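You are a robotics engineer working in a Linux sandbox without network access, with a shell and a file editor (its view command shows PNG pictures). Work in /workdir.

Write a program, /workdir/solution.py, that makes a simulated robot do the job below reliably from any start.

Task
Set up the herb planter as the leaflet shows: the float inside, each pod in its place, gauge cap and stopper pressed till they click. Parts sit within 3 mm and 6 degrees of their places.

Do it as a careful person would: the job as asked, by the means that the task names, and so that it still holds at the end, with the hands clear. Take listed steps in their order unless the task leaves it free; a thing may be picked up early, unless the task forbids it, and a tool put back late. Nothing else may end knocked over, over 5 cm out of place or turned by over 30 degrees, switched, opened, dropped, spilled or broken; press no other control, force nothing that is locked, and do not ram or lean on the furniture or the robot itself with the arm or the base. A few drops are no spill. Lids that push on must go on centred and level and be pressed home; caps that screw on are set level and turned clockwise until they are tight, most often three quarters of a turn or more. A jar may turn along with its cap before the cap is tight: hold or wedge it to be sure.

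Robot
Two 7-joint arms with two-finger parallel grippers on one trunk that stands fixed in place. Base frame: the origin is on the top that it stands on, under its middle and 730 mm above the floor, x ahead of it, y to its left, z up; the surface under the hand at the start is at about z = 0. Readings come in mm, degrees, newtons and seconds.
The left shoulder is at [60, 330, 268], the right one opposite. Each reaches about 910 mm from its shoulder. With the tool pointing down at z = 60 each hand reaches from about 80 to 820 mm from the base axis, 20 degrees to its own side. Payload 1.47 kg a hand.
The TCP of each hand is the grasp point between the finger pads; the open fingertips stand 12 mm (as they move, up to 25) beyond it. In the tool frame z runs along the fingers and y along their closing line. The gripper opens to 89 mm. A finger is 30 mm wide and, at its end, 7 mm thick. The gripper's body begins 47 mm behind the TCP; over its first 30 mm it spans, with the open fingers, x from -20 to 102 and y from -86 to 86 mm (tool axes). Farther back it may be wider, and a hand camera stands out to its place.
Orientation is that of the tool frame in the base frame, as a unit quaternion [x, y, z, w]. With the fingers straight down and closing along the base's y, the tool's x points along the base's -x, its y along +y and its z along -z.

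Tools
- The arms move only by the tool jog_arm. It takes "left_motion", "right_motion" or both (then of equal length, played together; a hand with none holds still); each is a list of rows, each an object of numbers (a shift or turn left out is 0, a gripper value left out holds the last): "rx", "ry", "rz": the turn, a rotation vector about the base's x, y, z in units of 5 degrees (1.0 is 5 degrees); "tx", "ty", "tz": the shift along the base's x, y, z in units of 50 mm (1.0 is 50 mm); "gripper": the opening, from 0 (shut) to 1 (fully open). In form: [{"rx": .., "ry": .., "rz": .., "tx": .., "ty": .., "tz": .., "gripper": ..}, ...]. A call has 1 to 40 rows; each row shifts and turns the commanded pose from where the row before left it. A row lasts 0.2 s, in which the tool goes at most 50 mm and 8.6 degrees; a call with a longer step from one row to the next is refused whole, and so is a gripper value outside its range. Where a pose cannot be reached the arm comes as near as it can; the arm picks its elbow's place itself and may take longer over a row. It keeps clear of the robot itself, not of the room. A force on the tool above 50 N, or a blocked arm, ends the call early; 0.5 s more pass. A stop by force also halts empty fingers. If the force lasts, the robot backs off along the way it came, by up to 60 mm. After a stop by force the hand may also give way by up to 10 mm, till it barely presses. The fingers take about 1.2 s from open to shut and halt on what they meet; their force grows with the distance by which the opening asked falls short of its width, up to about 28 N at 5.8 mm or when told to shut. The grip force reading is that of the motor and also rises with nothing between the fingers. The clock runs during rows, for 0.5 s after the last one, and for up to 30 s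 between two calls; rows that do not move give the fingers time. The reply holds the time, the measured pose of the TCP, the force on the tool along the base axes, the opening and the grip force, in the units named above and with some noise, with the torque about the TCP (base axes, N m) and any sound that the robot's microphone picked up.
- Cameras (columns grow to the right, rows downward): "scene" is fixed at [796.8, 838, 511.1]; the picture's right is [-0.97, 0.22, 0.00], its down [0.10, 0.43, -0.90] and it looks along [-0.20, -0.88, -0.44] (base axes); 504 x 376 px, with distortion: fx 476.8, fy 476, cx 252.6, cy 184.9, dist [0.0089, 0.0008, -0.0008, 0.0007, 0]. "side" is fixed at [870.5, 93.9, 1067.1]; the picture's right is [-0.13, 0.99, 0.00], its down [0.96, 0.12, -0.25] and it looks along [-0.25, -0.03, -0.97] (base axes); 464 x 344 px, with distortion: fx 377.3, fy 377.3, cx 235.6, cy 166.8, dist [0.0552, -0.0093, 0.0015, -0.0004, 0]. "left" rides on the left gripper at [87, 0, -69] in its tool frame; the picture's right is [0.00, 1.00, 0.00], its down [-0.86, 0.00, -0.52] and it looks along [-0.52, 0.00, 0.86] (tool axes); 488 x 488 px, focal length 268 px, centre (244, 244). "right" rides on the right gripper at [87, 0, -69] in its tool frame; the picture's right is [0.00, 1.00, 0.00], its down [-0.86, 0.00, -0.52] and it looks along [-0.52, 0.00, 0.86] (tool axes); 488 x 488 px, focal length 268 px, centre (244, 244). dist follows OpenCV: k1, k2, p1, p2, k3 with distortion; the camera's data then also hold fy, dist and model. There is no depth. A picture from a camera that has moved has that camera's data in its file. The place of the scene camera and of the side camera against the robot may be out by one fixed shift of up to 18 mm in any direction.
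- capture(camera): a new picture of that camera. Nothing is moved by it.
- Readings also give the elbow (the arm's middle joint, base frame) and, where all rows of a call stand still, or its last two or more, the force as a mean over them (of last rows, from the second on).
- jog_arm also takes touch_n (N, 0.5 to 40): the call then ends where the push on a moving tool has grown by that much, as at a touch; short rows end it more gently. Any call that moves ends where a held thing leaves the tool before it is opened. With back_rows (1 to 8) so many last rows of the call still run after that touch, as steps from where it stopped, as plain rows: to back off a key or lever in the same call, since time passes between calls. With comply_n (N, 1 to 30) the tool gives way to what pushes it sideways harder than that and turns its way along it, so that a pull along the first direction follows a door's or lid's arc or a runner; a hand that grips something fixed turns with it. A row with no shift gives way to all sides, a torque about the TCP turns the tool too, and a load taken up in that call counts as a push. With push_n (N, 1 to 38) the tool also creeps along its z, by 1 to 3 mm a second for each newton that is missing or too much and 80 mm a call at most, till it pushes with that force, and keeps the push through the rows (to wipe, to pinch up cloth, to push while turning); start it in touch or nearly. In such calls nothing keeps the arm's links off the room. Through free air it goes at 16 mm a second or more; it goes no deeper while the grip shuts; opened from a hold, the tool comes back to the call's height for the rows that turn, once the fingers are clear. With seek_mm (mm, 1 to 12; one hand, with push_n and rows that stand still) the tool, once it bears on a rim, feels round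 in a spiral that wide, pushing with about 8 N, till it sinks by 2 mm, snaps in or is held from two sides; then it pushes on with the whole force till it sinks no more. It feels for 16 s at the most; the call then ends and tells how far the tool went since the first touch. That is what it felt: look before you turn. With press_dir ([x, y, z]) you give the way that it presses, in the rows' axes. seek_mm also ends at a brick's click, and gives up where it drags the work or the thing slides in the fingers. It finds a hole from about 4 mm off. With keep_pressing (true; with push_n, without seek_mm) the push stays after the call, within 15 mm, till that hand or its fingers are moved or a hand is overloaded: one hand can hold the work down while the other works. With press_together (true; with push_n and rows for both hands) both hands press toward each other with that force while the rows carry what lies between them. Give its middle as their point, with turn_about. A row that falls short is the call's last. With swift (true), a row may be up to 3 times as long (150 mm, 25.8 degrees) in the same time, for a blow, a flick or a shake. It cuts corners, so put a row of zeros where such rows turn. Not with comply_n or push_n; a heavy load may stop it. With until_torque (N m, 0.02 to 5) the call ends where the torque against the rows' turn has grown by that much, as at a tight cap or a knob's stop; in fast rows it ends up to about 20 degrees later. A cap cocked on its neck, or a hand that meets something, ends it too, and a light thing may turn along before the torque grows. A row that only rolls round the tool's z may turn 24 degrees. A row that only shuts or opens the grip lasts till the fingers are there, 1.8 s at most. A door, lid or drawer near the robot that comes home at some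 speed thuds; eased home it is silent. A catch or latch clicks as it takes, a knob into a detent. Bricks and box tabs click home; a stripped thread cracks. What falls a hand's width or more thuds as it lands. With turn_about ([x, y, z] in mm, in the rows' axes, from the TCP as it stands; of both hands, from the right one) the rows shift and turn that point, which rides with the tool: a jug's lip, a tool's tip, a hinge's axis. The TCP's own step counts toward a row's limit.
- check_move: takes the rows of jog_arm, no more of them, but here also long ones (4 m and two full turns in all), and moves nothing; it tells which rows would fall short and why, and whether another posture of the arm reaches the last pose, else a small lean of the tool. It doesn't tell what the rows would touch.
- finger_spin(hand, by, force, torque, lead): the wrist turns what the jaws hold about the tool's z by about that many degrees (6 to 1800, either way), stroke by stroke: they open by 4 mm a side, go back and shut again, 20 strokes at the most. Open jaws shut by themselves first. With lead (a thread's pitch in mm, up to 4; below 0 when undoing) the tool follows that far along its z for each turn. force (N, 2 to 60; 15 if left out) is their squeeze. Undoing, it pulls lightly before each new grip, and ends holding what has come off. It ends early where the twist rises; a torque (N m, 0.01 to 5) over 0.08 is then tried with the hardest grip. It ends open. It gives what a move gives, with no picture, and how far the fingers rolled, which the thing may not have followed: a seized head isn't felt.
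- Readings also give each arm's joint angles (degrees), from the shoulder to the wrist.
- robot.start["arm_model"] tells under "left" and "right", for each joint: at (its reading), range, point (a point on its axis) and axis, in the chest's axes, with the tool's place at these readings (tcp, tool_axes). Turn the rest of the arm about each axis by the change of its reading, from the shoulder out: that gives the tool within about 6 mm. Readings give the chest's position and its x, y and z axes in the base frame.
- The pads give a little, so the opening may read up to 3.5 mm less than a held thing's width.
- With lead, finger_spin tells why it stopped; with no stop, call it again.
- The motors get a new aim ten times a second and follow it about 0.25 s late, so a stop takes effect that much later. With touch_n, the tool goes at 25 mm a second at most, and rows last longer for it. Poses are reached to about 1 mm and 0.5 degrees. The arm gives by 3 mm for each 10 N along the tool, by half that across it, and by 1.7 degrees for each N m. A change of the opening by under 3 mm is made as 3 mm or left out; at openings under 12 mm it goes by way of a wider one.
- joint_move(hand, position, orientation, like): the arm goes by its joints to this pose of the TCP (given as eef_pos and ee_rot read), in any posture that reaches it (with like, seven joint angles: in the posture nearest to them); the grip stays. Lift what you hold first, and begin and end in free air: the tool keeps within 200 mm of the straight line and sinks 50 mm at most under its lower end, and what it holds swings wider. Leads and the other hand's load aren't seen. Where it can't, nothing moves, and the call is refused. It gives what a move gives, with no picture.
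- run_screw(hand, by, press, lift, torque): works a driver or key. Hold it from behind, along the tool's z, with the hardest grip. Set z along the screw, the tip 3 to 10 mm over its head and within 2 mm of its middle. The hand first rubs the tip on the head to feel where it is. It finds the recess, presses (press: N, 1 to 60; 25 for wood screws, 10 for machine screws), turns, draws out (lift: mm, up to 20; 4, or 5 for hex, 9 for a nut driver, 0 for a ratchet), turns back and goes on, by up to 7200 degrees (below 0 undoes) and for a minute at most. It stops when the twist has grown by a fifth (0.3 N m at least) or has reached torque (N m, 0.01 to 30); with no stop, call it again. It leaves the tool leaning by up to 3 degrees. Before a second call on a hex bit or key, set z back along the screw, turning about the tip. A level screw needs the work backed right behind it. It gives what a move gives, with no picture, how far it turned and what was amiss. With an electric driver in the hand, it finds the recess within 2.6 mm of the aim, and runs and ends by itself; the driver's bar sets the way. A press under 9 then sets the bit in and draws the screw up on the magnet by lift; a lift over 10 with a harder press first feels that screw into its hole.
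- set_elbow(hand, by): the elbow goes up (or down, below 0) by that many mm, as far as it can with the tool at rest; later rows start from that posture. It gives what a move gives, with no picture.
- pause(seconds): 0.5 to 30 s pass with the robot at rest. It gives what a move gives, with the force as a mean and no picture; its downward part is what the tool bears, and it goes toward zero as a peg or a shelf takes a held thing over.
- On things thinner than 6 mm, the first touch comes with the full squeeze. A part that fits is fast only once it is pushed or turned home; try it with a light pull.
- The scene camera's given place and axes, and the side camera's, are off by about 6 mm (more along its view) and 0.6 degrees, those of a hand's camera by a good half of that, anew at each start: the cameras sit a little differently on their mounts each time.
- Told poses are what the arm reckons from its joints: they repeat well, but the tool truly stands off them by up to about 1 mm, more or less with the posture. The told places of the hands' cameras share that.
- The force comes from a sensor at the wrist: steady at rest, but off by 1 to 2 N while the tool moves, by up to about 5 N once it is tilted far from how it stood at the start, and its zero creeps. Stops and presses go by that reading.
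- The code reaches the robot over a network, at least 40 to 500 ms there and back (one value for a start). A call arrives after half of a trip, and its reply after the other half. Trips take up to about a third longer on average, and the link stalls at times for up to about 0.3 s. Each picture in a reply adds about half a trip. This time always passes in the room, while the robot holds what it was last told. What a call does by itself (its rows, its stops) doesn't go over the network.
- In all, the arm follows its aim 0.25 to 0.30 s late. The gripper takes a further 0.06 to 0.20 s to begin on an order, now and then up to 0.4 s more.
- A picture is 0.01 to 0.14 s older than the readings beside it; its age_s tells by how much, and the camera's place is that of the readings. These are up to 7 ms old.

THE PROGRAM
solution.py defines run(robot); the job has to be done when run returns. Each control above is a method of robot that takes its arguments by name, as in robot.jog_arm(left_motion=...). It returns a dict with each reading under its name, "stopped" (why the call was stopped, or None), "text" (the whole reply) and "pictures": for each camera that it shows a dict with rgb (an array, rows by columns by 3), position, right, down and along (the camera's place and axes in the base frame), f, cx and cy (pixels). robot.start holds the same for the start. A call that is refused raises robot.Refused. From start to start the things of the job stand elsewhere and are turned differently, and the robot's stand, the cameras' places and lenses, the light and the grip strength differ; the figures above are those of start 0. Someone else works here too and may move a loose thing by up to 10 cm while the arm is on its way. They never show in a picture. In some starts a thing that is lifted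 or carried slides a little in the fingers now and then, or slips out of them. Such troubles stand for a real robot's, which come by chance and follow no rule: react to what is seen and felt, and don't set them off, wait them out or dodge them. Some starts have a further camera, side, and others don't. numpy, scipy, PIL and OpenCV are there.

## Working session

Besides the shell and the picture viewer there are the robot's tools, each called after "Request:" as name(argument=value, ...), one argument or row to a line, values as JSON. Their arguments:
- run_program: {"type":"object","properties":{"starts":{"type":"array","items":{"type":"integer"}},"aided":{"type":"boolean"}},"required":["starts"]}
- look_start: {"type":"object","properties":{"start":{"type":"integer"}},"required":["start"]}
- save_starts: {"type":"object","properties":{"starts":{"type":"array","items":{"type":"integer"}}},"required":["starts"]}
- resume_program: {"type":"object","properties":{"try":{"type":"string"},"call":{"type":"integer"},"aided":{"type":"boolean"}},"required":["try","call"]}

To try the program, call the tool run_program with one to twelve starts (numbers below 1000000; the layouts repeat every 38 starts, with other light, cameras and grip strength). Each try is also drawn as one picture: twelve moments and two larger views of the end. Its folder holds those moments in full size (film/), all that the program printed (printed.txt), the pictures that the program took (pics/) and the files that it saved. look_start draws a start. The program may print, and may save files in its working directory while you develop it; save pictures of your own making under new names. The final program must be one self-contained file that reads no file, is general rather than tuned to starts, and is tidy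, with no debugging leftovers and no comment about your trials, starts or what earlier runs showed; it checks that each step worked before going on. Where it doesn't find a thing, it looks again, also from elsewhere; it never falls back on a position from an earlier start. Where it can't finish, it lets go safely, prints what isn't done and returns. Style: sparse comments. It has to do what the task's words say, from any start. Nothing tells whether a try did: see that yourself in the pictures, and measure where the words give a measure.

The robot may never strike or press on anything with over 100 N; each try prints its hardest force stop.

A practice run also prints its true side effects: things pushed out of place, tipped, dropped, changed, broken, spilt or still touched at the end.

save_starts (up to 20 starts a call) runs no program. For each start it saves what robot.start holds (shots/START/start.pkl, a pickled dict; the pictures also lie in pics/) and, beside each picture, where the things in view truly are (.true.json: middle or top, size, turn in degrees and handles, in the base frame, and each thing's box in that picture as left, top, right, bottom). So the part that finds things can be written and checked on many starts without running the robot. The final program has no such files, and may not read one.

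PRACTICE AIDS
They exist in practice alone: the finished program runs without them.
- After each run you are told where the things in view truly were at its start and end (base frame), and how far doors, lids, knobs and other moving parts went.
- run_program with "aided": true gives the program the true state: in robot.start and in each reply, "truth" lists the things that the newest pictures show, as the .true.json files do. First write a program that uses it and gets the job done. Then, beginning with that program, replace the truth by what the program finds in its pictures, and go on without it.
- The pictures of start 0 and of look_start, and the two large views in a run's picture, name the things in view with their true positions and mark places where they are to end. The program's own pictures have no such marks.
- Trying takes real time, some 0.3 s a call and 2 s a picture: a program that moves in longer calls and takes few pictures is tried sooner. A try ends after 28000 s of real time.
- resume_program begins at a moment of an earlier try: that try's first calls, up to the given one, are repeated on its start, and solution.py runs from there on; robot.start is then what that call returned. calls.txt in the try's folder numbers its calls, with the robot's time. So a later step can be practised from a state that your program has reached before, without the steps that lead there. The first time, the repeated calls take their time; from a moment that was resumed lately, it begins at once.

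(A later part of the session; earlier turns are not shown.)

```bash
cd /workdir && cat src/c_arms.py src/d_scene.py
```

```text
# ---------------------------------------------------------------- the arms

OPEN, ELBOW_STRAIGHT = 89, 0.72


class Setback(Exception):
    """A step went wrong in a way that a fresh look and another try may mend."""


def heading(v):
    return np.degrees(np.arctan2(v[..., 1], v[..., 0]))


def wrap(degrees):
    return (degrees + 180) % 360 - 180


def attitude(yaw, lean=0):
    """Fingers down and the camera on the side toward yaw; a lean points the fingers toward that side."""
    return turn(EZ * yaw) @ turn(EY * -lean) @ turn(EX * 180)


class Chain:
    """An arm's kinematics, for many postures at once, in radians."""

    def __init__(self, model, chest):
        self.zero, self.range = np.radians(model['at']), np.radians(model['range'])
        self.points, self.axes = chest.apply(model['point']), unit(np.array(model['axis'])) @ chest.R.T
        self.tool = chest @ Pose(model['tcp'], Rotation.from_matrix(np.array(model['tool_axes']).T).as_matrix())
        self.skews = np.array([np.cross(ALL, axis) for axis in self.axes])

    def forward(self, q):
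        d = (q - self.zero)[..., None, None]
        turns = ALL + np.sin(d) * self.skews + (1 - np.cos(d)) * (self.skews @ self.skews)
        R, shift, points, axes = np.tile(ALL, (len(q), 1, 1)), 0, [], []
        for k in range(7):
            points.append(R @ self.points[k] + shift)
            axes.append(R @ self.axes[k])
            R = R @ turns[:, k]
            shift = points[-1] - R @ self.points[k]
        return R @ self.tool.p + shift, R @ self.tool.R, np.stack(points, 1), np.stack(axes, 1)

    def inverse(self, poses, q, rounds, ease=np.ones(7)):
        """The postures nearest to q for these poses, and which of them are sound."""
        p, R, ease = np.array([pose.p for pose in poses]), np.array([pose.R for pose in poses]), np.array(ease)
        for _ in range(rounds):
            p0, R0, points, axes = self.forward(q)
            miss = np.c_[(p - p0) / 300, Rotation.from_matrix(R @ R0.transpose(0, 2, 1)).as_rotvec()]
            J = np.concatenate([np.cross(axes, p0[:, None] - points) / 300, axes], 2) * ease[:, None]
            step = (J @ np.linalg.solve(J.transpose(0, 2, 1) @ J + 1e-4 * np.eye(6), miss[..., None]))[..., 0] * ease
            q = q + step * np.minimum(1, 0.3 / (abs(step).max(1, keepdims=True) + 1e-9))
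        free = ((q > self.range[:, 0] + 0.08) & (q < self.range[:, 1] - 0.08)).all(1)
        return q, free & (np.linalg.norm(miss, axis=1) < 3e-3) & (q[:, 3] > ELBOW_STRAIGHT)

    def links(self, q):
        """The tool's poses, and the middles of balls, 58 mm in radius, that stand for shoulder, forearm and wrist."""
        p, R, points, axes = self.forward(q)
        shoulder = [points[:, 1] + axes[:, 1] * side for side in (-90, 90)]
        forearm = list(np.linspace(points[:, 3], points[:, 4], 5))
        return [Pose(*pose) for pose in zip(p, R)], np.vstack([*shoulder, *forearm, p - R[..., 2] * 235])


class Arm:
    def __init__(self, robot, readings, side):
        self.robot, self.readings, self.side = robot, readings, side
        self.mirror = 1 if side == 'right' else -1
        chest = Pose(readings['chest position'], Rotation.from_matrix(np.array(readings['chest axes']).T).as_matrix())
        self.chain, self.camera = Chain(readings['arm_model'][side], chest), Camera()
        self.shoulder, self.clicked = self.chain.points[0], False
        self.rest = Pose((400, -450 * self.mirror, 290), attitude(0, 10))

    def reading(self, name):
        return np.array(self.readings[f'{self.side}_{name}'], float)

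    @property
    def pose(self):
        return Pose(self.reading('eef_pos'), Rotation.from_quat(self.reading('ee_rot')).as_matrix())

    @property
    def joints(self):
        return np.radians(self.reading('joint angles'))

    @property
    def width(self):
        return float(self.reading('gripper_width'))

    def twist(self, pose):
        """How far the camera's side is turned from pointing away from the shoulder."""
        return wrap(heading(pose.R[:, 1]) + 90 - heading(pose.p - self.shoulder))

    def postures(self, poses):
        """The plainest postures; the shoulder stays turned inward, which keeps its housing off the leaflet."""
        seeds = [(np.radians(max(15, self.mirror * heading(pose.p - self.shoulder))), 0.5, 0, 1.4, 0, 1.2,
                  -self.mirror * np.radians(self.twist(pose))) for pose in poses]
        q, sound = self.chain.inverse(poses, np.array(seeds), 30, ease=(0.3, 1, 1, 1, 1, 1, 1))
        return q, sound & np.array([self.mirror * pose.p[1] < 260 for pose in poses])

    def leg(self, start, end, pace=1.0):
        """The poses of a straight move, one for each row; the wrist turns the way that keeps it off its stop."""
        spin = self.twist(end) - self.twist(start) + heading(end.p - self.shoulder) - heading(start.p - self.shoulder)
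        rest = turn_of(turn(EZ * -spin) @ end.R @ start.R.T)
        length = max(np.linalg.norm(end.p - start.p) / 45, (abs(spin) + np.linalg.norm(rest)) / 8) / pace
        n = int(np.ceil(length + 0.01))
        return [Pose(start.p + (end.p - start.p) * t, turn(EZ * spin * t) @ turn(rest * t) @ start.R)
                for t in np.arange(1, n + 1) / n]

    def track(self, q, stops):
        """The postures along straight moves through the stops, or None where the arm could not follow."""
        postures = [q[None]]
        for start, end in zip(stops, stops[1:]):
            for pose in self.leg(start, end):
                q, sound = self.chain.inverse([pose], postures[-1], 4)
                if not sound[0]:
                    return None
                postures.append(q)
        return np.vstack(postures)

    def call(self, control, **arguments):
        try:
            reply = getattr(self.robot, control)(**arguments)
        except self.robot.Refused as refusal:
            raise Setback(f'{control} was refused: {refusal}') from None
        self.readings.update(reply)
        self.clicked |= 'snap' in str(reply.get('heard'))
        return reply

    def jog(self, rows, **options):
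        return self.call('jog_arm', **{self.side + '_motion': rows}, **options)['stopped']

    def rows(self, stops, pace):
        rows, last = [], self.pose
        for stop in stops:
            for pose in self.leg(last, stop, pace):
                step = np.r_[(pose.p - last.p) / 50, turn_of(pose.R @ last.R.T) / 5]
                rows.append(dict(zip(('tx', 'ty', 'tz', 'rx', 'ry', 'rz'), step.tolist())))
                last = pose
            rows.append({'tz': 0.0})
        return rows

    def move(self, *stops, pace=1.0, within=2):
        for _ in range(3):
            rows = self.rows(stops, pace) + [{'tz': 0.0}]
            for k in range(0, len(rows), 40):
                if self.jog(rows[k:k + 40]):
                    raise Setback(f'the {self.side} arm stopped: {self.readings["stopped"]}')
            stops = stops[-1:]
            if np.linalg.norm(self.pose.p - stops[0].p) < within:
                return
        raise Setback(f'the {self.side} arm fell short')

    def feel(self, stop, force, pace):
        """Moves toward a pose until something is touched, and tells whether it was."""
        stopped = self.jog(self.rows([stop], pace)[:40], touch_n=force)
        if stopped and 'left the tool' in stopped:
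            raise Setback('the load has slipped out')
        return bool(stopped)

    def push(self, force):
        """Presses down; the direction makes up for the arm's uneven give, which would drag the work sideways."""
        way = unit(-EZ - 0.4 * unit((self.pose.p - self.shoulder) * (1, 1, 0)))
        self.jog([{'tz': 0.0}] * 8, push_n=force, press_dir=way.tolist())

    def grip(self, width):
        if abs(width - self.width) > 1.5:
            self.jog([{'gripper': float(np.clip(width / OPEN, 0, 1))}])
            self.jog([{'tz': 0.0}])

    def repose(self, pose):
        """Goes to a pose in free air by the joints, ending in the plainest posture."""
        q = np.degrees(self.postures([pose])[0][0])
        if self.call('joint_move', hand=self.side, position=pose.p.tolist(), like=q.tolist(),
                     orientation=Rotation.from_matrix(pose.R).as_quat().tolist())['stopped']:
            raise Setback(f'the {self.side} arm stopped: {self.readings["stopped"]}')

    def look(self):
        data = self.call('capture', camera=self.side)['pictures'][self.side]
        return Picture(data, self.camera, self.pose, self.width)


# ---------------------------------------------------------------- finding things

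CELL = 3
AREA = grid(np.arange(220, 821, CELL), np.arange(-600, 601, CELL), [0])[:, :, 0]


def balance(camera, pictures):
    """Takes a camera's colour cast from the mat, which fills much of its pictures."""
    chroma = np.vstack([p.chroma[:280:4, ::4][p.light[:280:4, ::4] > 4] for p in pictures]) - MAT_CHROMA
    for spread in np.geomspace(0.05, 0.02, 20):
        weight = np.exp(-0.5 * ((chroma - camera.cast) ** 2).sum(1) / spread ** 2) + 1e-12
        camera.cast = weight @ chroma / weight.sum()


def find_slab(shape, colour, pictures, foot, cut, top, others=()):
    """Finds a flat thing by its colour at height top and its section at height cut, either way round."""
    like = colour_at(pictures, colour, AREA + EZ * (foot + top), others)[0][::2, ::2].astype('f4')
    side = np.arange(-(shape.size // 6) - 4, shape.size // 6 + 5) * 2 * CELL
    best = (-1,)
    for yaw in range(0, 360, 5):
        distance = shape.distance(flat(0, 0, 0, yaw).local(grid(side, side, [cut])[:, :, 0]))
        inside, around = distance < 0, (distance > 3) & (distance < 22)
        score = cv2.filter2D(like, -1, inside / inside.sum() - around / around.sum(), borderType=cv2.BORDER_CONSTANT)
        best = max(best, (score.max(), *AREA[::2, ::2].reshape(-1, 3)[score.argmax(), :2], yaw))
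    _, x, y, yaw = best
    return [fit(Thing(shape, flat(x, y, foot, yaw + flip)), pictures, FLAT, others, reaches=(12, 7, 4, 2))
            for flip in (0, 180)]


def find_leaflet(pictures):
    page = Pose((0, 0, 2), turn(EX * 62))
    probes = (('white', 1, grid(np.linspace(-200, 200, 9), [6], [0])),
              ('white', 1, grid([-200, -180], [30, 60, 90], [0])),
              ('green', 1, grid([16, 42, 89, 136, 185], [21, 72], [0])),
              ('white', -1, grid(np.linspace(-200, 200, 7), [-16], [0])),
              ('white', -1, grid([-222, 222], [20, 60, 100], [0])))
    places = grid(np.arange(230, 450, 7), np.arange(-300, 301, 10), [0]).reshape(-1, 1, 3)
    best = (-9,)
    for yaw in range(55, 126, 5):
        pose = flat(0, 0, 0, yaw) @ page
        score = sum(sign * colour_at(pictures, colour, places + pose.apply(X.reshape(-1, 3)))[0].mean(1)
                    for colour, sign, X in probes)
        best = max(best, (score.max(), *places[score.argmax(), 0], yaw))
    return fit(Thing(LEAFLET, flat(*best[1:]) @ page), pictures, FLAT, reaches=(12, 7, 4, 2))


def read_leaflet(leaflet, pictures):
    """The pods in the order, from the gauge's end, of the leaflet's view from above."""
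    ring = disc(10, 1.5)
    ring = ring[np.linalg.norm(ring, axis=1) > 6]
    match = np.zeros((3, 3))
    for picture, (k, x) in itertools.product(pictures, enumerate((65, 112.5, 160))):
        X = leaflet.pose.apply(ring + (x, 46, 0))
        chroma = sample(picture.chroma.astype('f4'), picture.project(X[picture.shows(X)])) - picture.camera.cast
        hues = np.array([HUES[pod.mark[0]][0] for pod in PODS])
        match[k] += ramp(np.linalg.norm(chroma, axis=1), 0.1, 0.3) @ ramp(
            abs(wrap(heading(chroma)[:, None] - hues)), 30, 10)
    order = max(itertools.permutations(range(3)), key=lambda order: match[range(3), order].sum())
    return [PODS[k] for k in order] if match[range(3), order].min() > 5 else None


def find_table(pictures, mat, leaflet):
    """Which cells of the area lie on the table and not under the leaflet."""
    warm = sum(colour_at(pictures, colour, AREA)[0] for colour in ('mat', 'wood'))
    on_mat = mat.distance(AREA + EZ) < 0
    labels = cv2.connectedComponents(((cv2.blur(warm, (9, 9)) > 0.5) | on_mat).astype('u1'))[1]
    cells = np.argwhere(labels == labels[on_mat][0])[:, ::-1].astype('i4')
    table = cv2.fillConvexPoly(np.zeros(warm.shape, 'u1'), cv2.convexHull(cells), 1) > 0
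    page = leaflet.pose.local(AREA)
    return table & ((abs(page[..., 0]) > 212) | (page[..., 1] < -3))


def blobs(image, radius):
    """The cells at which an image has patches of about this radius, the roundest and clearest first."""
    smooth = cv2.GaussianBlur(image, (0, 0), 0.7 * radius)
    xx, xy, yy = (cv2.Sobel(smooth, -1, k, 2 - k, scale=radius ** 2 / 4) for k in (2, 1, 0))
    height = -(xx + yy) / 2
    peaks = np.argwhere((height == cv2.dilate(height, np.ones((9, 9), 'u1'))) & (height > 0.03))
    return sorted(map(tuple, peaks), key=(0.7 * np.hypot((xx - yy) / 2, xy) - height).__getitem__)


def best_views(thing, pictures, others, count, share=0.0):
    """The pictures that show most of a thing, and largest."""
    X = thing.cloud[::7]

    def worth(picture):
        seen = picture.shows(X, others).mean()
        return (seen > share) * seen ** 2 / np.linalg.norm(picture.pose.p - thing.middle)

    ranked = sorted(((worth(picture), k) for k, picture in enumerate(pictures)), reverse=True)[:count]
    return [pictures[k] for value, k in ranked if value > 0.4 * ranked[0][0]]


def resting(part, place, ground, tilt, yaw):
    """The part at rest with its mark over a place and its top tipped toward yaw."""
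    R = turn(EZ * yaw) @ turn(EY * tilt)
    p = place - R[:, 2] * (part.mark[1] if part.mark else 0)
    return Thing(part, Pose((p[0], p[1], ground - (part.cloud @ R[2]).min()), R))


def rest_tilt(thing):
    return min(thing.shape.tilts, key=lambda tilt: abs(tilt - thing.tilt))


class Scene:
    """What is known of the things on the table."""

    def __init__(self):
        self.mat = self.rack = self.leaflet = self.tank = self.table = None
        self.steps, self.loose, self.fitted = assembly(PODS), [], {}

    @property
    def things(self):
        return [t for t in (self.rack, self.leaflet, self.tank, *self.fitted.values(), *self.loose) if t]

    @property
    def planter(self):
        return self.fitted.get(DECK_STEP, self.tank)

    def around(self, thing):
        return [t for t in self.things if t is not thing]

    def seat(self, k):
        step = self.steps[k]
        return Thing(step.part, self.tank.pose @ Pose((*step.at, step.height)))

    def missing(self, part):
        return sum(step.part is part for step in self.steps) - sum(t.shape is part for t in self.things)

    def ground(self, X, others):
        """The height of the surface on which something at these places would rest."""
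        z = np.zeros(X.shape[:-1])
        for thing in (self.mat, *others):
            if thing and thing.shape in TOPS:
                top = thing.pose.p[2] + TOPS[thing.shape]
                z = np.maximum(z, top * (thing.distance(X * (1, 1, 0) + EZ * (top - 1)) < 0))
        return z

    def air_under(self, thing, others):
        X = thing.cloud
        return (X[:, 2] - self.ground(X + unit(thing.middle - X) * 3, others)).min()

    def tipped(self, thing, toward, tilt, others):
        """The thing tipped toward a heading and let down onto the ground."""
        axis = turn(EZ * toward) @ turn(EY * tilt) @ EZ
        thing = thing.at(thing.pose.turned(swing(thing.pose.axis, axis), thing.middle))
        return thing.at(thing.pose.shifted(-EZ * self.air_under(thing, others)))

    def prop(self, thing, pictures, others):
        """Fits a part at any tilt, borne by the ground or by another thing."""
        free = fit(thing, pictures, (4, 4, 3, 8, 8, 8), others, reaches=(8, 6, 4, 2))
        air = self.air_under(free, others)
        if air > 2 and min(a.distance(b.cloud).min() for t in others for a, b in ((t, free), (free, t))) < 3:
            return free
        return fit(free.at(free.pose.shifted(-EZ * air)), pictures, (3, 3, 0.1, 3, 3, 3), others)

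    def settle(self, thing, pictures, others):
        """Fits a part as resting squarely, and also as propped on something; the first is preferred."""
        square = thing
        for reaches in ((5, 3), (3, 2)):
            square = self.tipped(square, heading(square.pose.axis), rest_tilt(thing), others)
            square = fit(square, pictures, FLAT, others, reaches=reaches)
        X, starts = square.cloud, [thing]
        ground = self.ground(X, others)
        if ground.min() == ground.max() and square.quality > SURE:
            return square
        if ground.min() < ground.max() and rest_tilt(thing) == 0:
            starts.append(self.tipped(square, heading((ground.mean() - ground) @ (X - square.middle)), 14, others))
        return max([square, *[self.prop(start, pictures, others) for start in starts]],
                   key=lambda t: t.quality + 0.04 * (t is square))

    def guesses(self, part, pictures, count, others):
        """Resting poses of the part at the places where its colour stands out, and in seats that it could be in."""
        colour, _, radius = part.mark
        ground = self.ground(AREA, others)
        for tilt in part.tilts:
            X = AREA + EZ * (ground + resting(part, EZ * 0, 0, tilt, 0).pose.apply(EZ * part.mark[1])[2])[..., None]
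            like = colour_at(pictures, colour, X, [self.leaflet])[0] * self.table
            cells = [cell for cell in blobs(like, radius / CELL)
                     if all(other.distance(X[cell]) > radius * 0.6 or other.shape in TOPS for other in others)]
            for cell in cells[:count]:
                yield [resting(part, X[cell], ground[cell], tilt, yaw)
                       for yaw in (range(0, 360, 20) if 0 < tilt < 180 else [0])]
        for k, step in enumerate(self.steps):
            if DECK_STEP in self.fitted and k not in self.fitted and step.part.hold == part.hold:
                yield [Thing(part, self.seat(k).pose)]

    def search(self, part, pictures):
        """Looks for the missing parts of this kind."""
        others, found = self.things, []
        for guesses in self.guesses(part, pictures, self.missing(part) + 4, others):
            views = best_views(guesses[0], pictures, others, 4)
            rough = [slide(guess, views[:3], disc(21 if len(guesses) == 1 else 10, 1.5), others) for guess in guesses]
            for guess in sorted(rough, key=lambda t: -t.quality)[:2]:
                if guess.quality > 0.3 * FAIR:
                    found.append(self.settle(guess, views, others))
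        for thing in sorted(found, key=lambda t: 0.08 * t.tilt / 180 - t.quality):
            apart = all(t.distance(thing.cloud).min() > -5 and np.linalg.norm(t.middle - thing.middle) > 15
                        for t in self.loose + [t for t in self.fitted.values() if t.shape is part])
            if self.missing(part) and thing.quality > FAIR and apart:
                self.loose.append(thing)

    def find_mat(self, pictures):
        def wood(mat):
            X = mat.pose.apply(grid(np.linspace(-85, 85, 12), [-20, 20], [RACK_TOP]) + (*RACK_AT, 0))
            return colour_at(pictures, 'wood', X)[0].mean()

        self.mat = max(find_slab(MAT, 'mat', pictures, 0, 4, MAT_TOP), key=wood)
        self.rack = Thing(RACK, self.mat.pose)

    def find_tank(self, pictures):
        def ring(tank):
            return slide(Thing(RING, tank.pose), pictures, disc(4, 1), [tank], creases=True).quality

        return max(find_slab(TANK, 'white', pictures, MAT_TOP, 2, TANK_TOP, [self.leaflet]), key=ring)

    def find_deck(self, pictures, heights, askew=False):
        decks = [deck for z in heights
                 for deck in find_slab(DECK, 'green', pictures, z, DECK_TOP - 1, DECK_TOP, [self.leaflet])]
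        if askew:
            decks += [fit(deck, pictures, (20, 20, 20, 12, 12, 6), [self.leaflet], reaches=(20, 16, 12, 8, 5, 3, 2))
                      for deck in decks]
        return max(decks, key=lambda deck: deck.quality)

    def move_planter(self, found):
        """Takes a fit of the planter as its place, and tells whether it was good enough for that."""
        if found.quality > FIRM:
            self.tank.pose = flat(*found.pose.p[:2], MAT_TOP, heading(found.pose.R[:, 0]))
            for k, thing in self.fitted.items():
                thing.pose = self.seat(k).pose
        return found.quality > FIRM

    def check_planter(self, pictures, *loads):
        """Tells whether the pictures show the planter in or near its place, and takes that from them if they can."""
        others = [*self.around(self.planter), *loads]
        near = fit(self.planter, pictures, FLAT, others)
        if self.move_planter(near):
            return True
        far = fit(self.planter, pictures, FLAT, others, reaches=(16, 12, 7, 4, 2))
        moves = [abs(found.cloud - self.planter.cloud).max() for found in (near, far)]
        return moves[1] > 6 and self.move_planter(far) or moves[0] < 2.5 and near.quality > FAIR / 2

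    def sits(self, thing, k):
        """Whether a part is in the seat of step k; a round part's turn doesn't count."""
        seat, pose = self.seat(k), thing.pose
        if thing.shape is not DECK:
            pose = Pose(pose.p, swing(EZ, pose.axis) @ seat.pose.R)
        off = thing.at(pose).cloud - seat.cloud
        return np.linalg.norm(off.mean(0)) < 3.5 and abs(off[:, 2]).max() < 3.2 and abs(off).max() < 6

    def on_planter(self, thing):
        return (abs(self.tank.pose.local(thing.cloud)[:, :2]) < self.tank.shape.high[:2]).all(1).any()

    def refresh(self, pictures):
        """Refits the loose parts that are well in view, seeks those that have left, and tells if all are found."""
        count, gone = len(self.loose), []
        for thing in list(self.loose):
            others = self.around(thing)
            near = [p for p in pictures if np.linalg.norm(p.pose.p - thing.middle) < 420]
            views = best_views(thing, near, others, 3, share=0.65)
            if views:
                found = self.settle(thing, views, others)
                thing.pose, thing.quality = found.pose, found.quality
                if found.quality < (FIRM if thing.shape is DECK else FAIR):
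                    self.loose.remove(thing)
                    gone.append(thing.shape)
        for part in gone:
            if part is not DECK:
                self.search(part, pictures)
        return len(self.loose) >= count

    def take_stock(self, pictures):
        """Brings everything up to date from pictures of the whole table."""
        deck_height = self.seat(DECK_STEP).pose.p[2]
        self.refresh(pictures)
        if self.missing(DECK):
            deck = self.find_deck(pictures, (MAT_TOP, 35, deck_height, 85), askew=True)
            self.loose += [deck] if deck.quality > FAIR else []
        if not self.check_planter(pictures):
            self.move_planter(self.find_tank(pictures) if self.planter is self.tank
                              else self.find_deck(pictures, [deck_height]))
        for part in (STOPPER, *PODS, FLOAT, POT, CAP, DOME):
            if self.missing(part):
                self.search(part, pictures)
```

```bash
cd /workdir && sed -n 270,310p src/a_shapes.py; cat src/e_plan.py
```

```text
MAT = Shape('mat', Sweep((0, 0), (15, 0), (15, MAT_TOP, 'mat'), (0, MAT_TOP, 'mat'), half=(405, 150)))
RACK = Shape('rack', Sweep((0, 0), (1, 0), (1, RACK_TOP, 'wood'), (0, RACK_TOP, 'wood'), at=RACK_AT, half=(89, 24)),
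             *[hole(np.add(RACK_AT, (u, 0)), 14, RACK_TOP, 'wood') for u in (-60, 0, 60)])
LEAFLET = Shape('leaflet', Sweep((0, -4), (1, -4), (1, 0), (0, 0, 'white'), at=(0, 148), half=(209, 147)))
TANK = Shape('tank', Sweep((0, 0), (6, 0), (7.9, 3.3), (7.9, TANK_TOP, 'pale'), (4.2, TANK_TOP, 'pale'),
                           (4.2, TANK_FLOOR), (0, TANK_FLOOR), half=(127, 42)))
RING = Shape('ring', Sweep((16.3, 5), (16.3, 15), (13.5, 14, 'white'), (13.5, 5, 'white'), at=GAUGE_AT))
DECK = Part('deck', Sweep((0, 8), (1, 8), (1, 0), (3.2, 0), (3.2, 8), (8.15, 11.6), (8.2, DECK_TOP, 'green'),
                          (0, DECK_TOP, 'green'), half=(127, 42)),
            Sweep((9, DECK_TOP), (9, 19.5), (5.4, 20, 'green'), (5.4, DECK_TOP, 'black'), at=GAUGE_AT),
            hole(FILLER_AT, 11.5), *[hole(at, 21.4) for at in WELLS_AT], hold=(2.5, 39, 8))
FLOAT = Part('float', Sweep((0, 0), (10.5, 0, 'cream'), (11.9, 1.6, 'cream'), (12, 28.3, 'cream'), (10, 30.3, 'cream'),
                            (2.7, 30.4, 'cream'), (2.85, 77, 'red'), (1.9, 79.4, 'red'), (0, 80, 'red')),
             mark=('cream', 16, 12), tilts=(0, 90), hold=(60, 6, 25), pinch=(22, 24))
CAP = Part('gauge cap', Sweep((0, 0), (13.1, 0.3, 'glass'), (13, 30.4, 'glass'), (13, 32, 'red'), (11.3, 33.8, 'red'),
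                              (0, 34, 'red')),
           mark=('red', 32, 8), tilts=(0, 90, 180), hold=(14, 26, 25), pinch=(22, 26))
STOPPER = Part('stopper', Sweep((0, 0), (10, 0, 'blue'), (11.3, 1.3, 'blue'), (11.3, 5.5, 'blue'), (14.7, 5.5, 'blue'),
                                (14.7, 19.3, 'blue'), (13.2, 21, 'blue'), (0, 21, 'blue')),
               mark=('blue', 13, 13), tilts=(0, 90, 180), hold=(8.5, 30, 16), pinch=(11, 30))
POT = Part('net pot', Sweep((0, 0), (15.3, 0, 'black'), (21.2, 42, 'black'), (27.1, 44.5, 'black'), (27, 44.9, 'black'),
                            (21.5, 45.5, 'black'), (20.4, 55, 'black'), (18.2, 55, 'black'), (13.5, 4), (0, 4)),
           mark=('black', 38, 21), tilts=(0, 75, 180), hold=(47, 42, 8), pinch=(44, 54))
DOME = Part('dome', Sweep((23, 0), (25.5, 0, 'glass'), (25.1, 4, 'glass'), (25.4, 36, 'glass'), (22.7, 43, 'glass'),
                          (18, 46.8, 'glass'), (9.4, 50.2, 'glass'), (0, 51, 'glass')),
            mark=('glass', 26, 22), tilts=(0, 90, 180), hold=(14, 50, 25), pinch=(24, 50))
PODS = [pod('basil pod', 'purple'), pod('mint pod', 'yellow'), pod('thyme pod', 'orange')]
TOPS = {MAT: MAT_TOP, RACK: RACK_TOP, TANK: TANK_FLOOR, DECK: DECK_TOP}

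# Where a part sits on the tank; how far above that it begins to pass what it fits into or over; and
# how far above that it is caught, so that it can be let go.
Step = namedtuple('Step', 'part at height entry caught')
DECK_STEP = 1


def assembly(pods):
    return [Step(FLOAT, GAUGE_AT, TANK_FLOOR, 10, 6), Step(DECK, (0, 0), 52, 26, 4.5),
            Step(CAP, GAUGE_AT, 64, 21, 4.5), Step(STOPPER, FILLER_AT, 58, 6, 3),
            *[Step(POT, at, 22, 42, 12) for at in WELLS_AT],
            *[Step(part, at, 26, 51, 12) for part, at in zip(pods, WELLS_AT)],
            *[Step(DOME, at, 67, 37, 5) for at in WELLS_AT]]


# ---------------------------------------------------------------- planning

LENS, SIGHT = np.array([87, 0, -69]), np.array([-0.36, 0, 0.93])
CORNERS = np.array(list(itertools.product((0, 1), repeat=3)))
CARRYING, EMPTY = 15, 35
TIGHT, ROOMY = 2.5, 7

# The tool's pose on a thing, the thing in the tool's frame, and the direction from which the hand comes.
Grip = namedtuple('Grip', 'pose load width opening way cost')
Transfer = namedtuple('Transfer', 'arm grip goal place route final')


def nearest(arms, point):
    return min(arms, key=lambda arm: np.linalg.norm(arm.shoulder - point))


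def hand_corners(pose, width):
    boxes = gripper_boxes(width)
    return pose.apply(np.where(CORNERS[:, None], boxes[:, 1], boxes[:, 0]).reshape(-1, 3))


def holds(thing):
    """Grips from above for setting a part in; the deck is held by a web between two wells."""
    tip, width, most = thing.shape.hold
    centres, yaws = ((-17, 53), (90, 270)) if thing.shape is DECK else ([0], range(0, 360, 15))
    for x, yaw, lean in itertools.product(centres, yaws, np.linspace(0, most, 2 + most // 12)):
        R = attitude(yaw, lean)
        tool = Pose((x, 0, tip + 15 * np.sin(np.radians(lean))) - R[:, 2] * fingertip(width), R)
        for margin in (20, 10):
            yield Grip(thing.pose @ tool, thing.at(tool.inverse), width, width + margin, thing.pose.axis,
                       abs(x) / 8 + lean / 40 + (20 - margin) / 8)


def pinches(thing):
    """Grips across a lying or upturned part, at leans that leave room to turn it over."""
    height, width = thing.shape.pinch
    sides = [(heading(thing.pose.axis), roll) for roll in (0, -8, 8)]
    for yaw, roll in sides if thing.tilt < 150 else [(yaw, 0) for yaw in range(0, 360, 30)]:
        frame = turn(EZ * yaw) @ turn(EX * roll)
        rolled = Pose(thing.pose.p, turn(thing.pose.axis * roll) @ turn(EZ * yaw) @ turn(EY * thing.tilt))
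        leans = (0, 15) if roll else (-20, 0, 20, 31, 38, 45, 52, 59)
        for side, lean, x, depth in itertools.product((0, 180), leans, (-8, -4, 0, 4, 8), (5, 7.5, 10, 16)):
            R = frame @ attitude(side, lean)
            tool = Pose(rolled.apply(EZ * height) - R @ (x, 0, fingertip(width) - depth), R)
            for margin in (18, 10):
                yield Grip(tool, thing.at(tool.inverse @ rolled), width, width + margin, frame[:, 2],
                           abs(x) / 25 + (16 - depth) / 16 + abs(roll) / 16 + (18 - margin) / 8)


def grabs(thing):
    """Grips for taking a part aside as it is: across it anywhere, or end to end."""
    X, lying, toward = thing.cloud, 35 < thing.tilt < 150, heading(thing.pose.axis)
    unspun = Pose(thing.pose.p, turn(EZ * toward) @ turn(EY * thing.tilt))
    for yaw, lean, roll, x in itertools.product(range(0, 360, 90 if lying else 20), (0, 15, 30, -15),
                                                (0, -12, 12) if lying else [0], (0, -9, 9, -18, 18)):
        R = turn(EZ * (toward + yaw)) @ turn(EX * roll) @ attitude(0, lean)
        tips = thing.middle - R[:, 0] * x
        height = max(X[:, 2].min() + 3 + abs(lean) / 4 + abs(roll) / 3, X[:, 2].max() - 45)
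        tips = tips + R[:, 2] * (height - tips[2]) / R[2, 2]
        between = Pose(tips, R).local(X)
        between = between[(abs(between[:, 0]) < 13) & (between[:, 2] < -3) & (between[:, 2] > -40), 1]
        if len(between) and 5 < np.ptp(between) < 68 and (abs(x) < 10 or lying and yaw % 180 == 0):
            width = round(np.ptp(between))
            tool = Pose(tips - R @ (0, -(between.min() + between.max()) / 2, fingertip(width)), R)
            for margin in (18, 10):
                yield Grip(tool, thing.at(tool.inverse @ unspun), width, width + margin, -R[:, 2],
                           1 + abs(x) / 15 + abs(roll) / 16 + (18 - margin) / 8)


def poised(grip):
    """The pose from which the fingers come down on a thing."""
    top = (grip.pose.apply(grip.load.cloud) @ grip.way).max()
    return grip.pose.shifted(grip.way * (top + 10 - (hand_corners(grip.pose, grip.opening) @ grip.way).min()))


def shortfall(grip, goal):
    """How far above a goal the load must be let go, so that the hand stays higher than the load's foot."""
    pose = goal.pose @ grip.load.pose.inverse
    if angle(pose.axis, -EZ) > 62:
        return np.inf
    return max(0, goal.cloud[:, 2].min() + 2 - hand_corners(pose, grip.width)[:, 2].min())


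class Planner:
    """Chooses grips, views and routes that keep the arm clear of everything but the thing that it handles."""

    def __init__(self, scene, handled=None, whim=0.0):
        self.scene, self.others, self.whim = scene, scene.around(handled), whim
        self.clouds = [thing.cloud for thing in self.others]
        self.relief = scene.ground(AREA, self.others).astype('f4')
        self.top = max([90] + [t.cloud[:, 2].max() for t in scene.things if t is not scene.leaflet])

    def headroom(self, pose, width):
        X = hand_corners(pose, width)
        return (X[:, 2] - sample(self.relief, (X - AREA[0, 0])[:, 1::-1] / CELL, cv2.INTER_NEAREST)).min()

    def gaps(self, pose, width, clouds):
        boxes = gripper_boxes(width).copy()
        boxes[:2, 1, 2] -= 2
        gaps = []
        for cloud in clouds:
            X = pose.local(cloud)
            X = X[(abs(X - (22, 0, -88)) < (100, 104, 130)).all(1)][:, None]
            outside = np.maximum(np.maximum(boxes[:, 0] - X, X - boxes[:, 1]), 0)
            gaps.append(np.sqrt((outside ** 2).sum(2).min(initial=400)))
        return np.array(gaps)

    def rate(self, arm, poses, widths, least=TIGHT):
        """The cost of each pose for a hand with these (shut, open) widths; infinite where it can't be taken."""
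        postures, sound = arm.postures(poses)
        costs = np.full(len(poses), np.inf)
        for k in np.flatnonzero(sound):
            pose, (shut, opening) = poses[k], widths[k]
            lean, twist = angle(pose.axis, -EZ), arm.twist(pose)
            if abs(twist) < 168 and self.headroom(pose, shut) > 1.5:
                gaps = self.gaps(pose, opening, self.clouds)
                if gaps.min(initial=20) > least:
                    costs[k] = (3 * (ramp(gaps, 16, 0) ** 2).sum() + (twist / 200) ** 2 + (lean / 60) ** 2
                                + ramp(postures[k, 3], 1.3, 0.7) + ramp(arm.mirror * pose.p[1], -50, 350))
        return costs + self.whim * np.random.random(len(poses))

    def above(self, pose, width, load=None):
        """The pose raised till the hand, and its load, would pass over everything but the leaflet."""
        lowest = hand_corners(pose, width)[:, 2].min()
        if load:
            lowest = min(lowest, pose.apply(load.cloud)[:, 2].min() + EMPTY - CARRYING)
        return pose.shifted(EZ * max(0, self.top + EMPTY - lowest))

    def margin(self, arm, postures, width, load=None):
        """How near the links come to anything, and the hand and its load to the leaflet."""
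        poses, balls = arm.chain.links(postures)
        margins = [balls[:, 2].min() - MAT_TOP - 58] + [thing.distance(balls).min() - 58 for thing in self.others]
        if self.scene.leaflet:
            page = [self.scene.leaflet.cloud]
            margins += [self.gaps(pose, width, page)[0] for pose in poses]
            margins += [self.scene.leaflet.distance(pose.apply(load.cloud)).min() for pose in poses if load]
        return min(margins)

    def roomiest(self, routes):
        """Of (margin, route) pairs, the first with ample room, or else the one with most."""
        best = TIGHT, None
        for margin, route in routes:
            if margin > 15:
                return route
            best = max(best, (margin, route), key=lambda pair: pair[0])
        return best[1]

    def carry(self, arm, q, start, end, grip):
        """Stops that lead a load up, across and to above the end; None where the arm can't do that."""
        z = max(self.above(pose, grip.width, grip.load).p[2] for pose in (start, end))
        a, b = (Pose((*pose.p[:2], z), pose.R) for pose in (start, end))
        middle = np.maximum((a.p + b.p) / 2, (520, -999, 0))

        def routes():
            for via in ([], [Pose(b.p, a.R)], [Pose(a.p, b.R)], [Pose(middle, a.R), Pose(middle, b.R)],
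                        [Pose((520, a.p[1], z), a.R)], [Pose((520, b.p[1], z), b.R)]):
                postures = arm.track(q, [start, a, *via, b, end])
                if postures is not None:
                    yield self.margin(arm, postures, grip.width, grip.load), [a, *via, b]

        return self.roomiest(routes())

    def hops(self, arm, end):
        """Poses for the joints to pass on the empty hand's way to a pose in free air."""
        def routes():
            for via in ([], *[[Pose((520, y, 300), attitude(heading(np.array([520, y, 0]) - arm.shoulder)))]
                              for y in (arm.pose.p[1], end.p[1], -200 * arm.mirror)]):
                q, sound = arm.postures([*via, end])
                q = np.vstack([np.linspace(a, b, 16) for a, b in zip([arm.joints, *q], q)])
                lowest = min(hand_corners(pose, OPEN)[:, 2].min() for pose in arm.chain.links(q)[0])
                if sound.all():
                    yield min(self.margin(arm, q, OPEN), lowest - self.top), [*via, end]

        return self.roomiest(routes())

    def come_down(self, arm, stops, width):
        """The posture at the last stop, if the empty hand can come down through them."""
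        stops = [self.above(stops[0], width), *stops]
        q, sound = arm.postures(stops[:1])
        postures = arm.track(q[0], stops) if sound[0] else None
        return postures[-1] if postures is not None and self.margin(arm, postures, width) > TIGHT else None

    def places(self, arm, grip, goals, least=TIGHT):
        """(cost, goal, tool pose) for setting a load on the goals, cheapest first."""
        if not goals:
            return []
        lift = shortfall(grip, goals[0])
        poses = [(goal.pose @ grip.load.pose.inverse).shifted(EZ * lift) for goal in goals]
        costs = self.rate(arm, poses, [(grip.width, grip.width + 14)] * len(poses), least)
        costs += [np.linalg.norm(turn_of(pose.R @ grip.pose.R.T)) / 600 + np.linalg.norm(pose.p - grip.pose.p) / 1500
                  for pose in poses]
        return [(costs[k], goals[k], poses[k]) for k in np.argsort(costs) if costs[k] < np.inf]

    def transfers(self, arms, grips, goals, final, least=TIGHT):
        """Yields ways of bringing a thing to one of the goals, roughly the best first."""
        grips = [grip for grip in grips if goals and self.headroom(grip.pose, grip.width) > 1.5
                 and shortfall(grip, goals[0]) < (1 if final else 11)]
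        if not grips:
            return
        costs = np.array([self.rate(arm, [g.pose for g in grips], [(g.width, g.opening) for g in grips], least)
                          for arm in arms]) + [g.cost + shortfall(g, goals[0]) / 3 for g in grips]
        picks = [divmod(k, len(grips)) for k in np.argsort(costs, axis=None) if costs.flat[k] < np.inf]
        for batch in range(0, min(len(picks), 48), 8):
            options = [(costs[a, g] + cost, arms[a], grips[g], goal, place) for a, g in picks[batch:batch + 8]
                       for cost, goal, place in self.places(arms[a], grips[g], goals, least)[:3]]
            for _, arm, grip, goal, place in sorted(options, key=lambda option: option[0]):
                q = self.come_down(arm, [poised(grip), grip.pose], grip.opening) if goal in goals else None
                route = q is not None and self.carry(arm, q, grip.pose, place, grip)
                if route:
                    yield Transfer(arm, grip, goal, place, route, final)

    def spots(self, arms, part, tilt):
        """The part at rest on roomy spots in easy reach; if lying, with its foot away from the arm."""
        square = np.ones((21, 21), 'u1')
        level = cv2.dilate(self.relief, square) == cv2.erode(self.relief, square)
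        inland = cv2.erode(self.scene.table.astype('u1'), square, iterations=2) > 0
        X = (AREA + EZ * self.relief[..., None])[::5, ::5][(level & inland & (self.relief < MAT_TOP + 1))[::5, ::5]]
        room, goals = np.min([thing.distance(X + EZ * 12) for thing in self.others], 0) - part.size, []
        for arm, _ in itertools.product(arms, range(5)):
            reach = np.linalg.norm((X - arm.shoulder)[:, :2], axis=1)
            worth = np.minimum(room, 60) - abs(reach - 530) / 6 + 3 * X[:, 2]
            worth[(room < 8) | (reach > 650)] = -np.inf
            if worth.max() > -np.inf:
                place = X[worth.argmax()]
                goals += [resting(part, place, place[2], tilt, heading(arm.shoulder - place) + yaw)
                          for yaw in (range(-60, 61, 30) if tilt % 180 else range(0, 360, 30))]
                room[np.linalg.norm(X - place, axis=1) < 90] = 0
        return goals

    def plan(self, arms, thing, seat, detours=2, gaps=(ROOMY, TIGHT)):
        """The next move of a thing: into its seat, or else to where it is nearer to that."""
        turns = [0] if thing.shape is DECK else range(0, 360, 20)
        seats = [seat.at(seat.pose @ flat(0, 0, 0, yaw)) for yaw in turns]
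        tilts, upright, upturned = thing.shape.tilts, thing.tilt < 35, thing.tilt > 150
        direct = next(self.transfers(arms, list(holds(thing)), seats, True), None) if upright else None
        if direct or not detours or not (upright or thing.shape.pinch):
            return direct
        grips = list(holds(thing) if upright else pinches(thing))
        next_tilts = tilts[:1] if upright else tilts[1:2] if upturned else tilts[:detours]
        for least, tilt in itertools.product(gaps, next_tilts):
            goals = self.spots(arms, thing.shape, tilt)
            for transfer in self.transfers(arms, grips, goals, False, least):
                if upturned or self.plan(arms, transfer.goal, seat, 1 if tilt else 0, [least + 2]):
                    return transfer
                goals.remove(transfer.goal)
        return None

    def clearing(self, arms, thing):
        """A hemmed-in thing, or else a loose neighbour of it, with a move that takes it aside."""
        near = [t for t in self.scene.loose if t.shape is not DECK and t.distance(thing.middle) < 90]
        for other in sorted(near, key=lambda t: (t is not thing) * (1 + t.distance(thing.middle))):
            planner = Planner(self.scene, other, self.whim)
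            goals = [goal for goal in planner.spots(arms, other.shape, rest_tilt(other))
                     if np.linalg.norm(goal.middle - thing.middle) > 100]
            grips = [*(holds(other) if other.tilt < 35 else pinches(other)), *grabs(other)]
            for transfer in planner.transfers(arms, grips, goals, False):
                return other, transfer
        return None, None

    def viewpoint(self, arm, target, twist, lean, distance):
        """A pose in free air that shows a point, as near as can be to the wished twist and lean."""
        poses = []
        for t, a in sorted(itertools.product(range(-140, 141, 20), (-10, 0, 10, 20, 30)),
                           key=lambda ta: abs(ta[0] - twist) + 2 * abs(ta[1] - lean)):
            R = attitude(heading(target - arm.shoulder) + t * arm.mirror, a)
            pose = Pose(target - R @ (SIGHT * distance + LENS), R)
            rise = self.above(pose, OPEN).p[2] - pose.p[2]
            poses.append(pose.shifted(R @ SIGHT * rise / (R @ SIGHT)[2]))
        for pose, q, sound in zip(poses, *arm.postures(poses)):
            if sound and self.margin(arm, q[None], OPEN) > 15:
                return pose
        return None
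```

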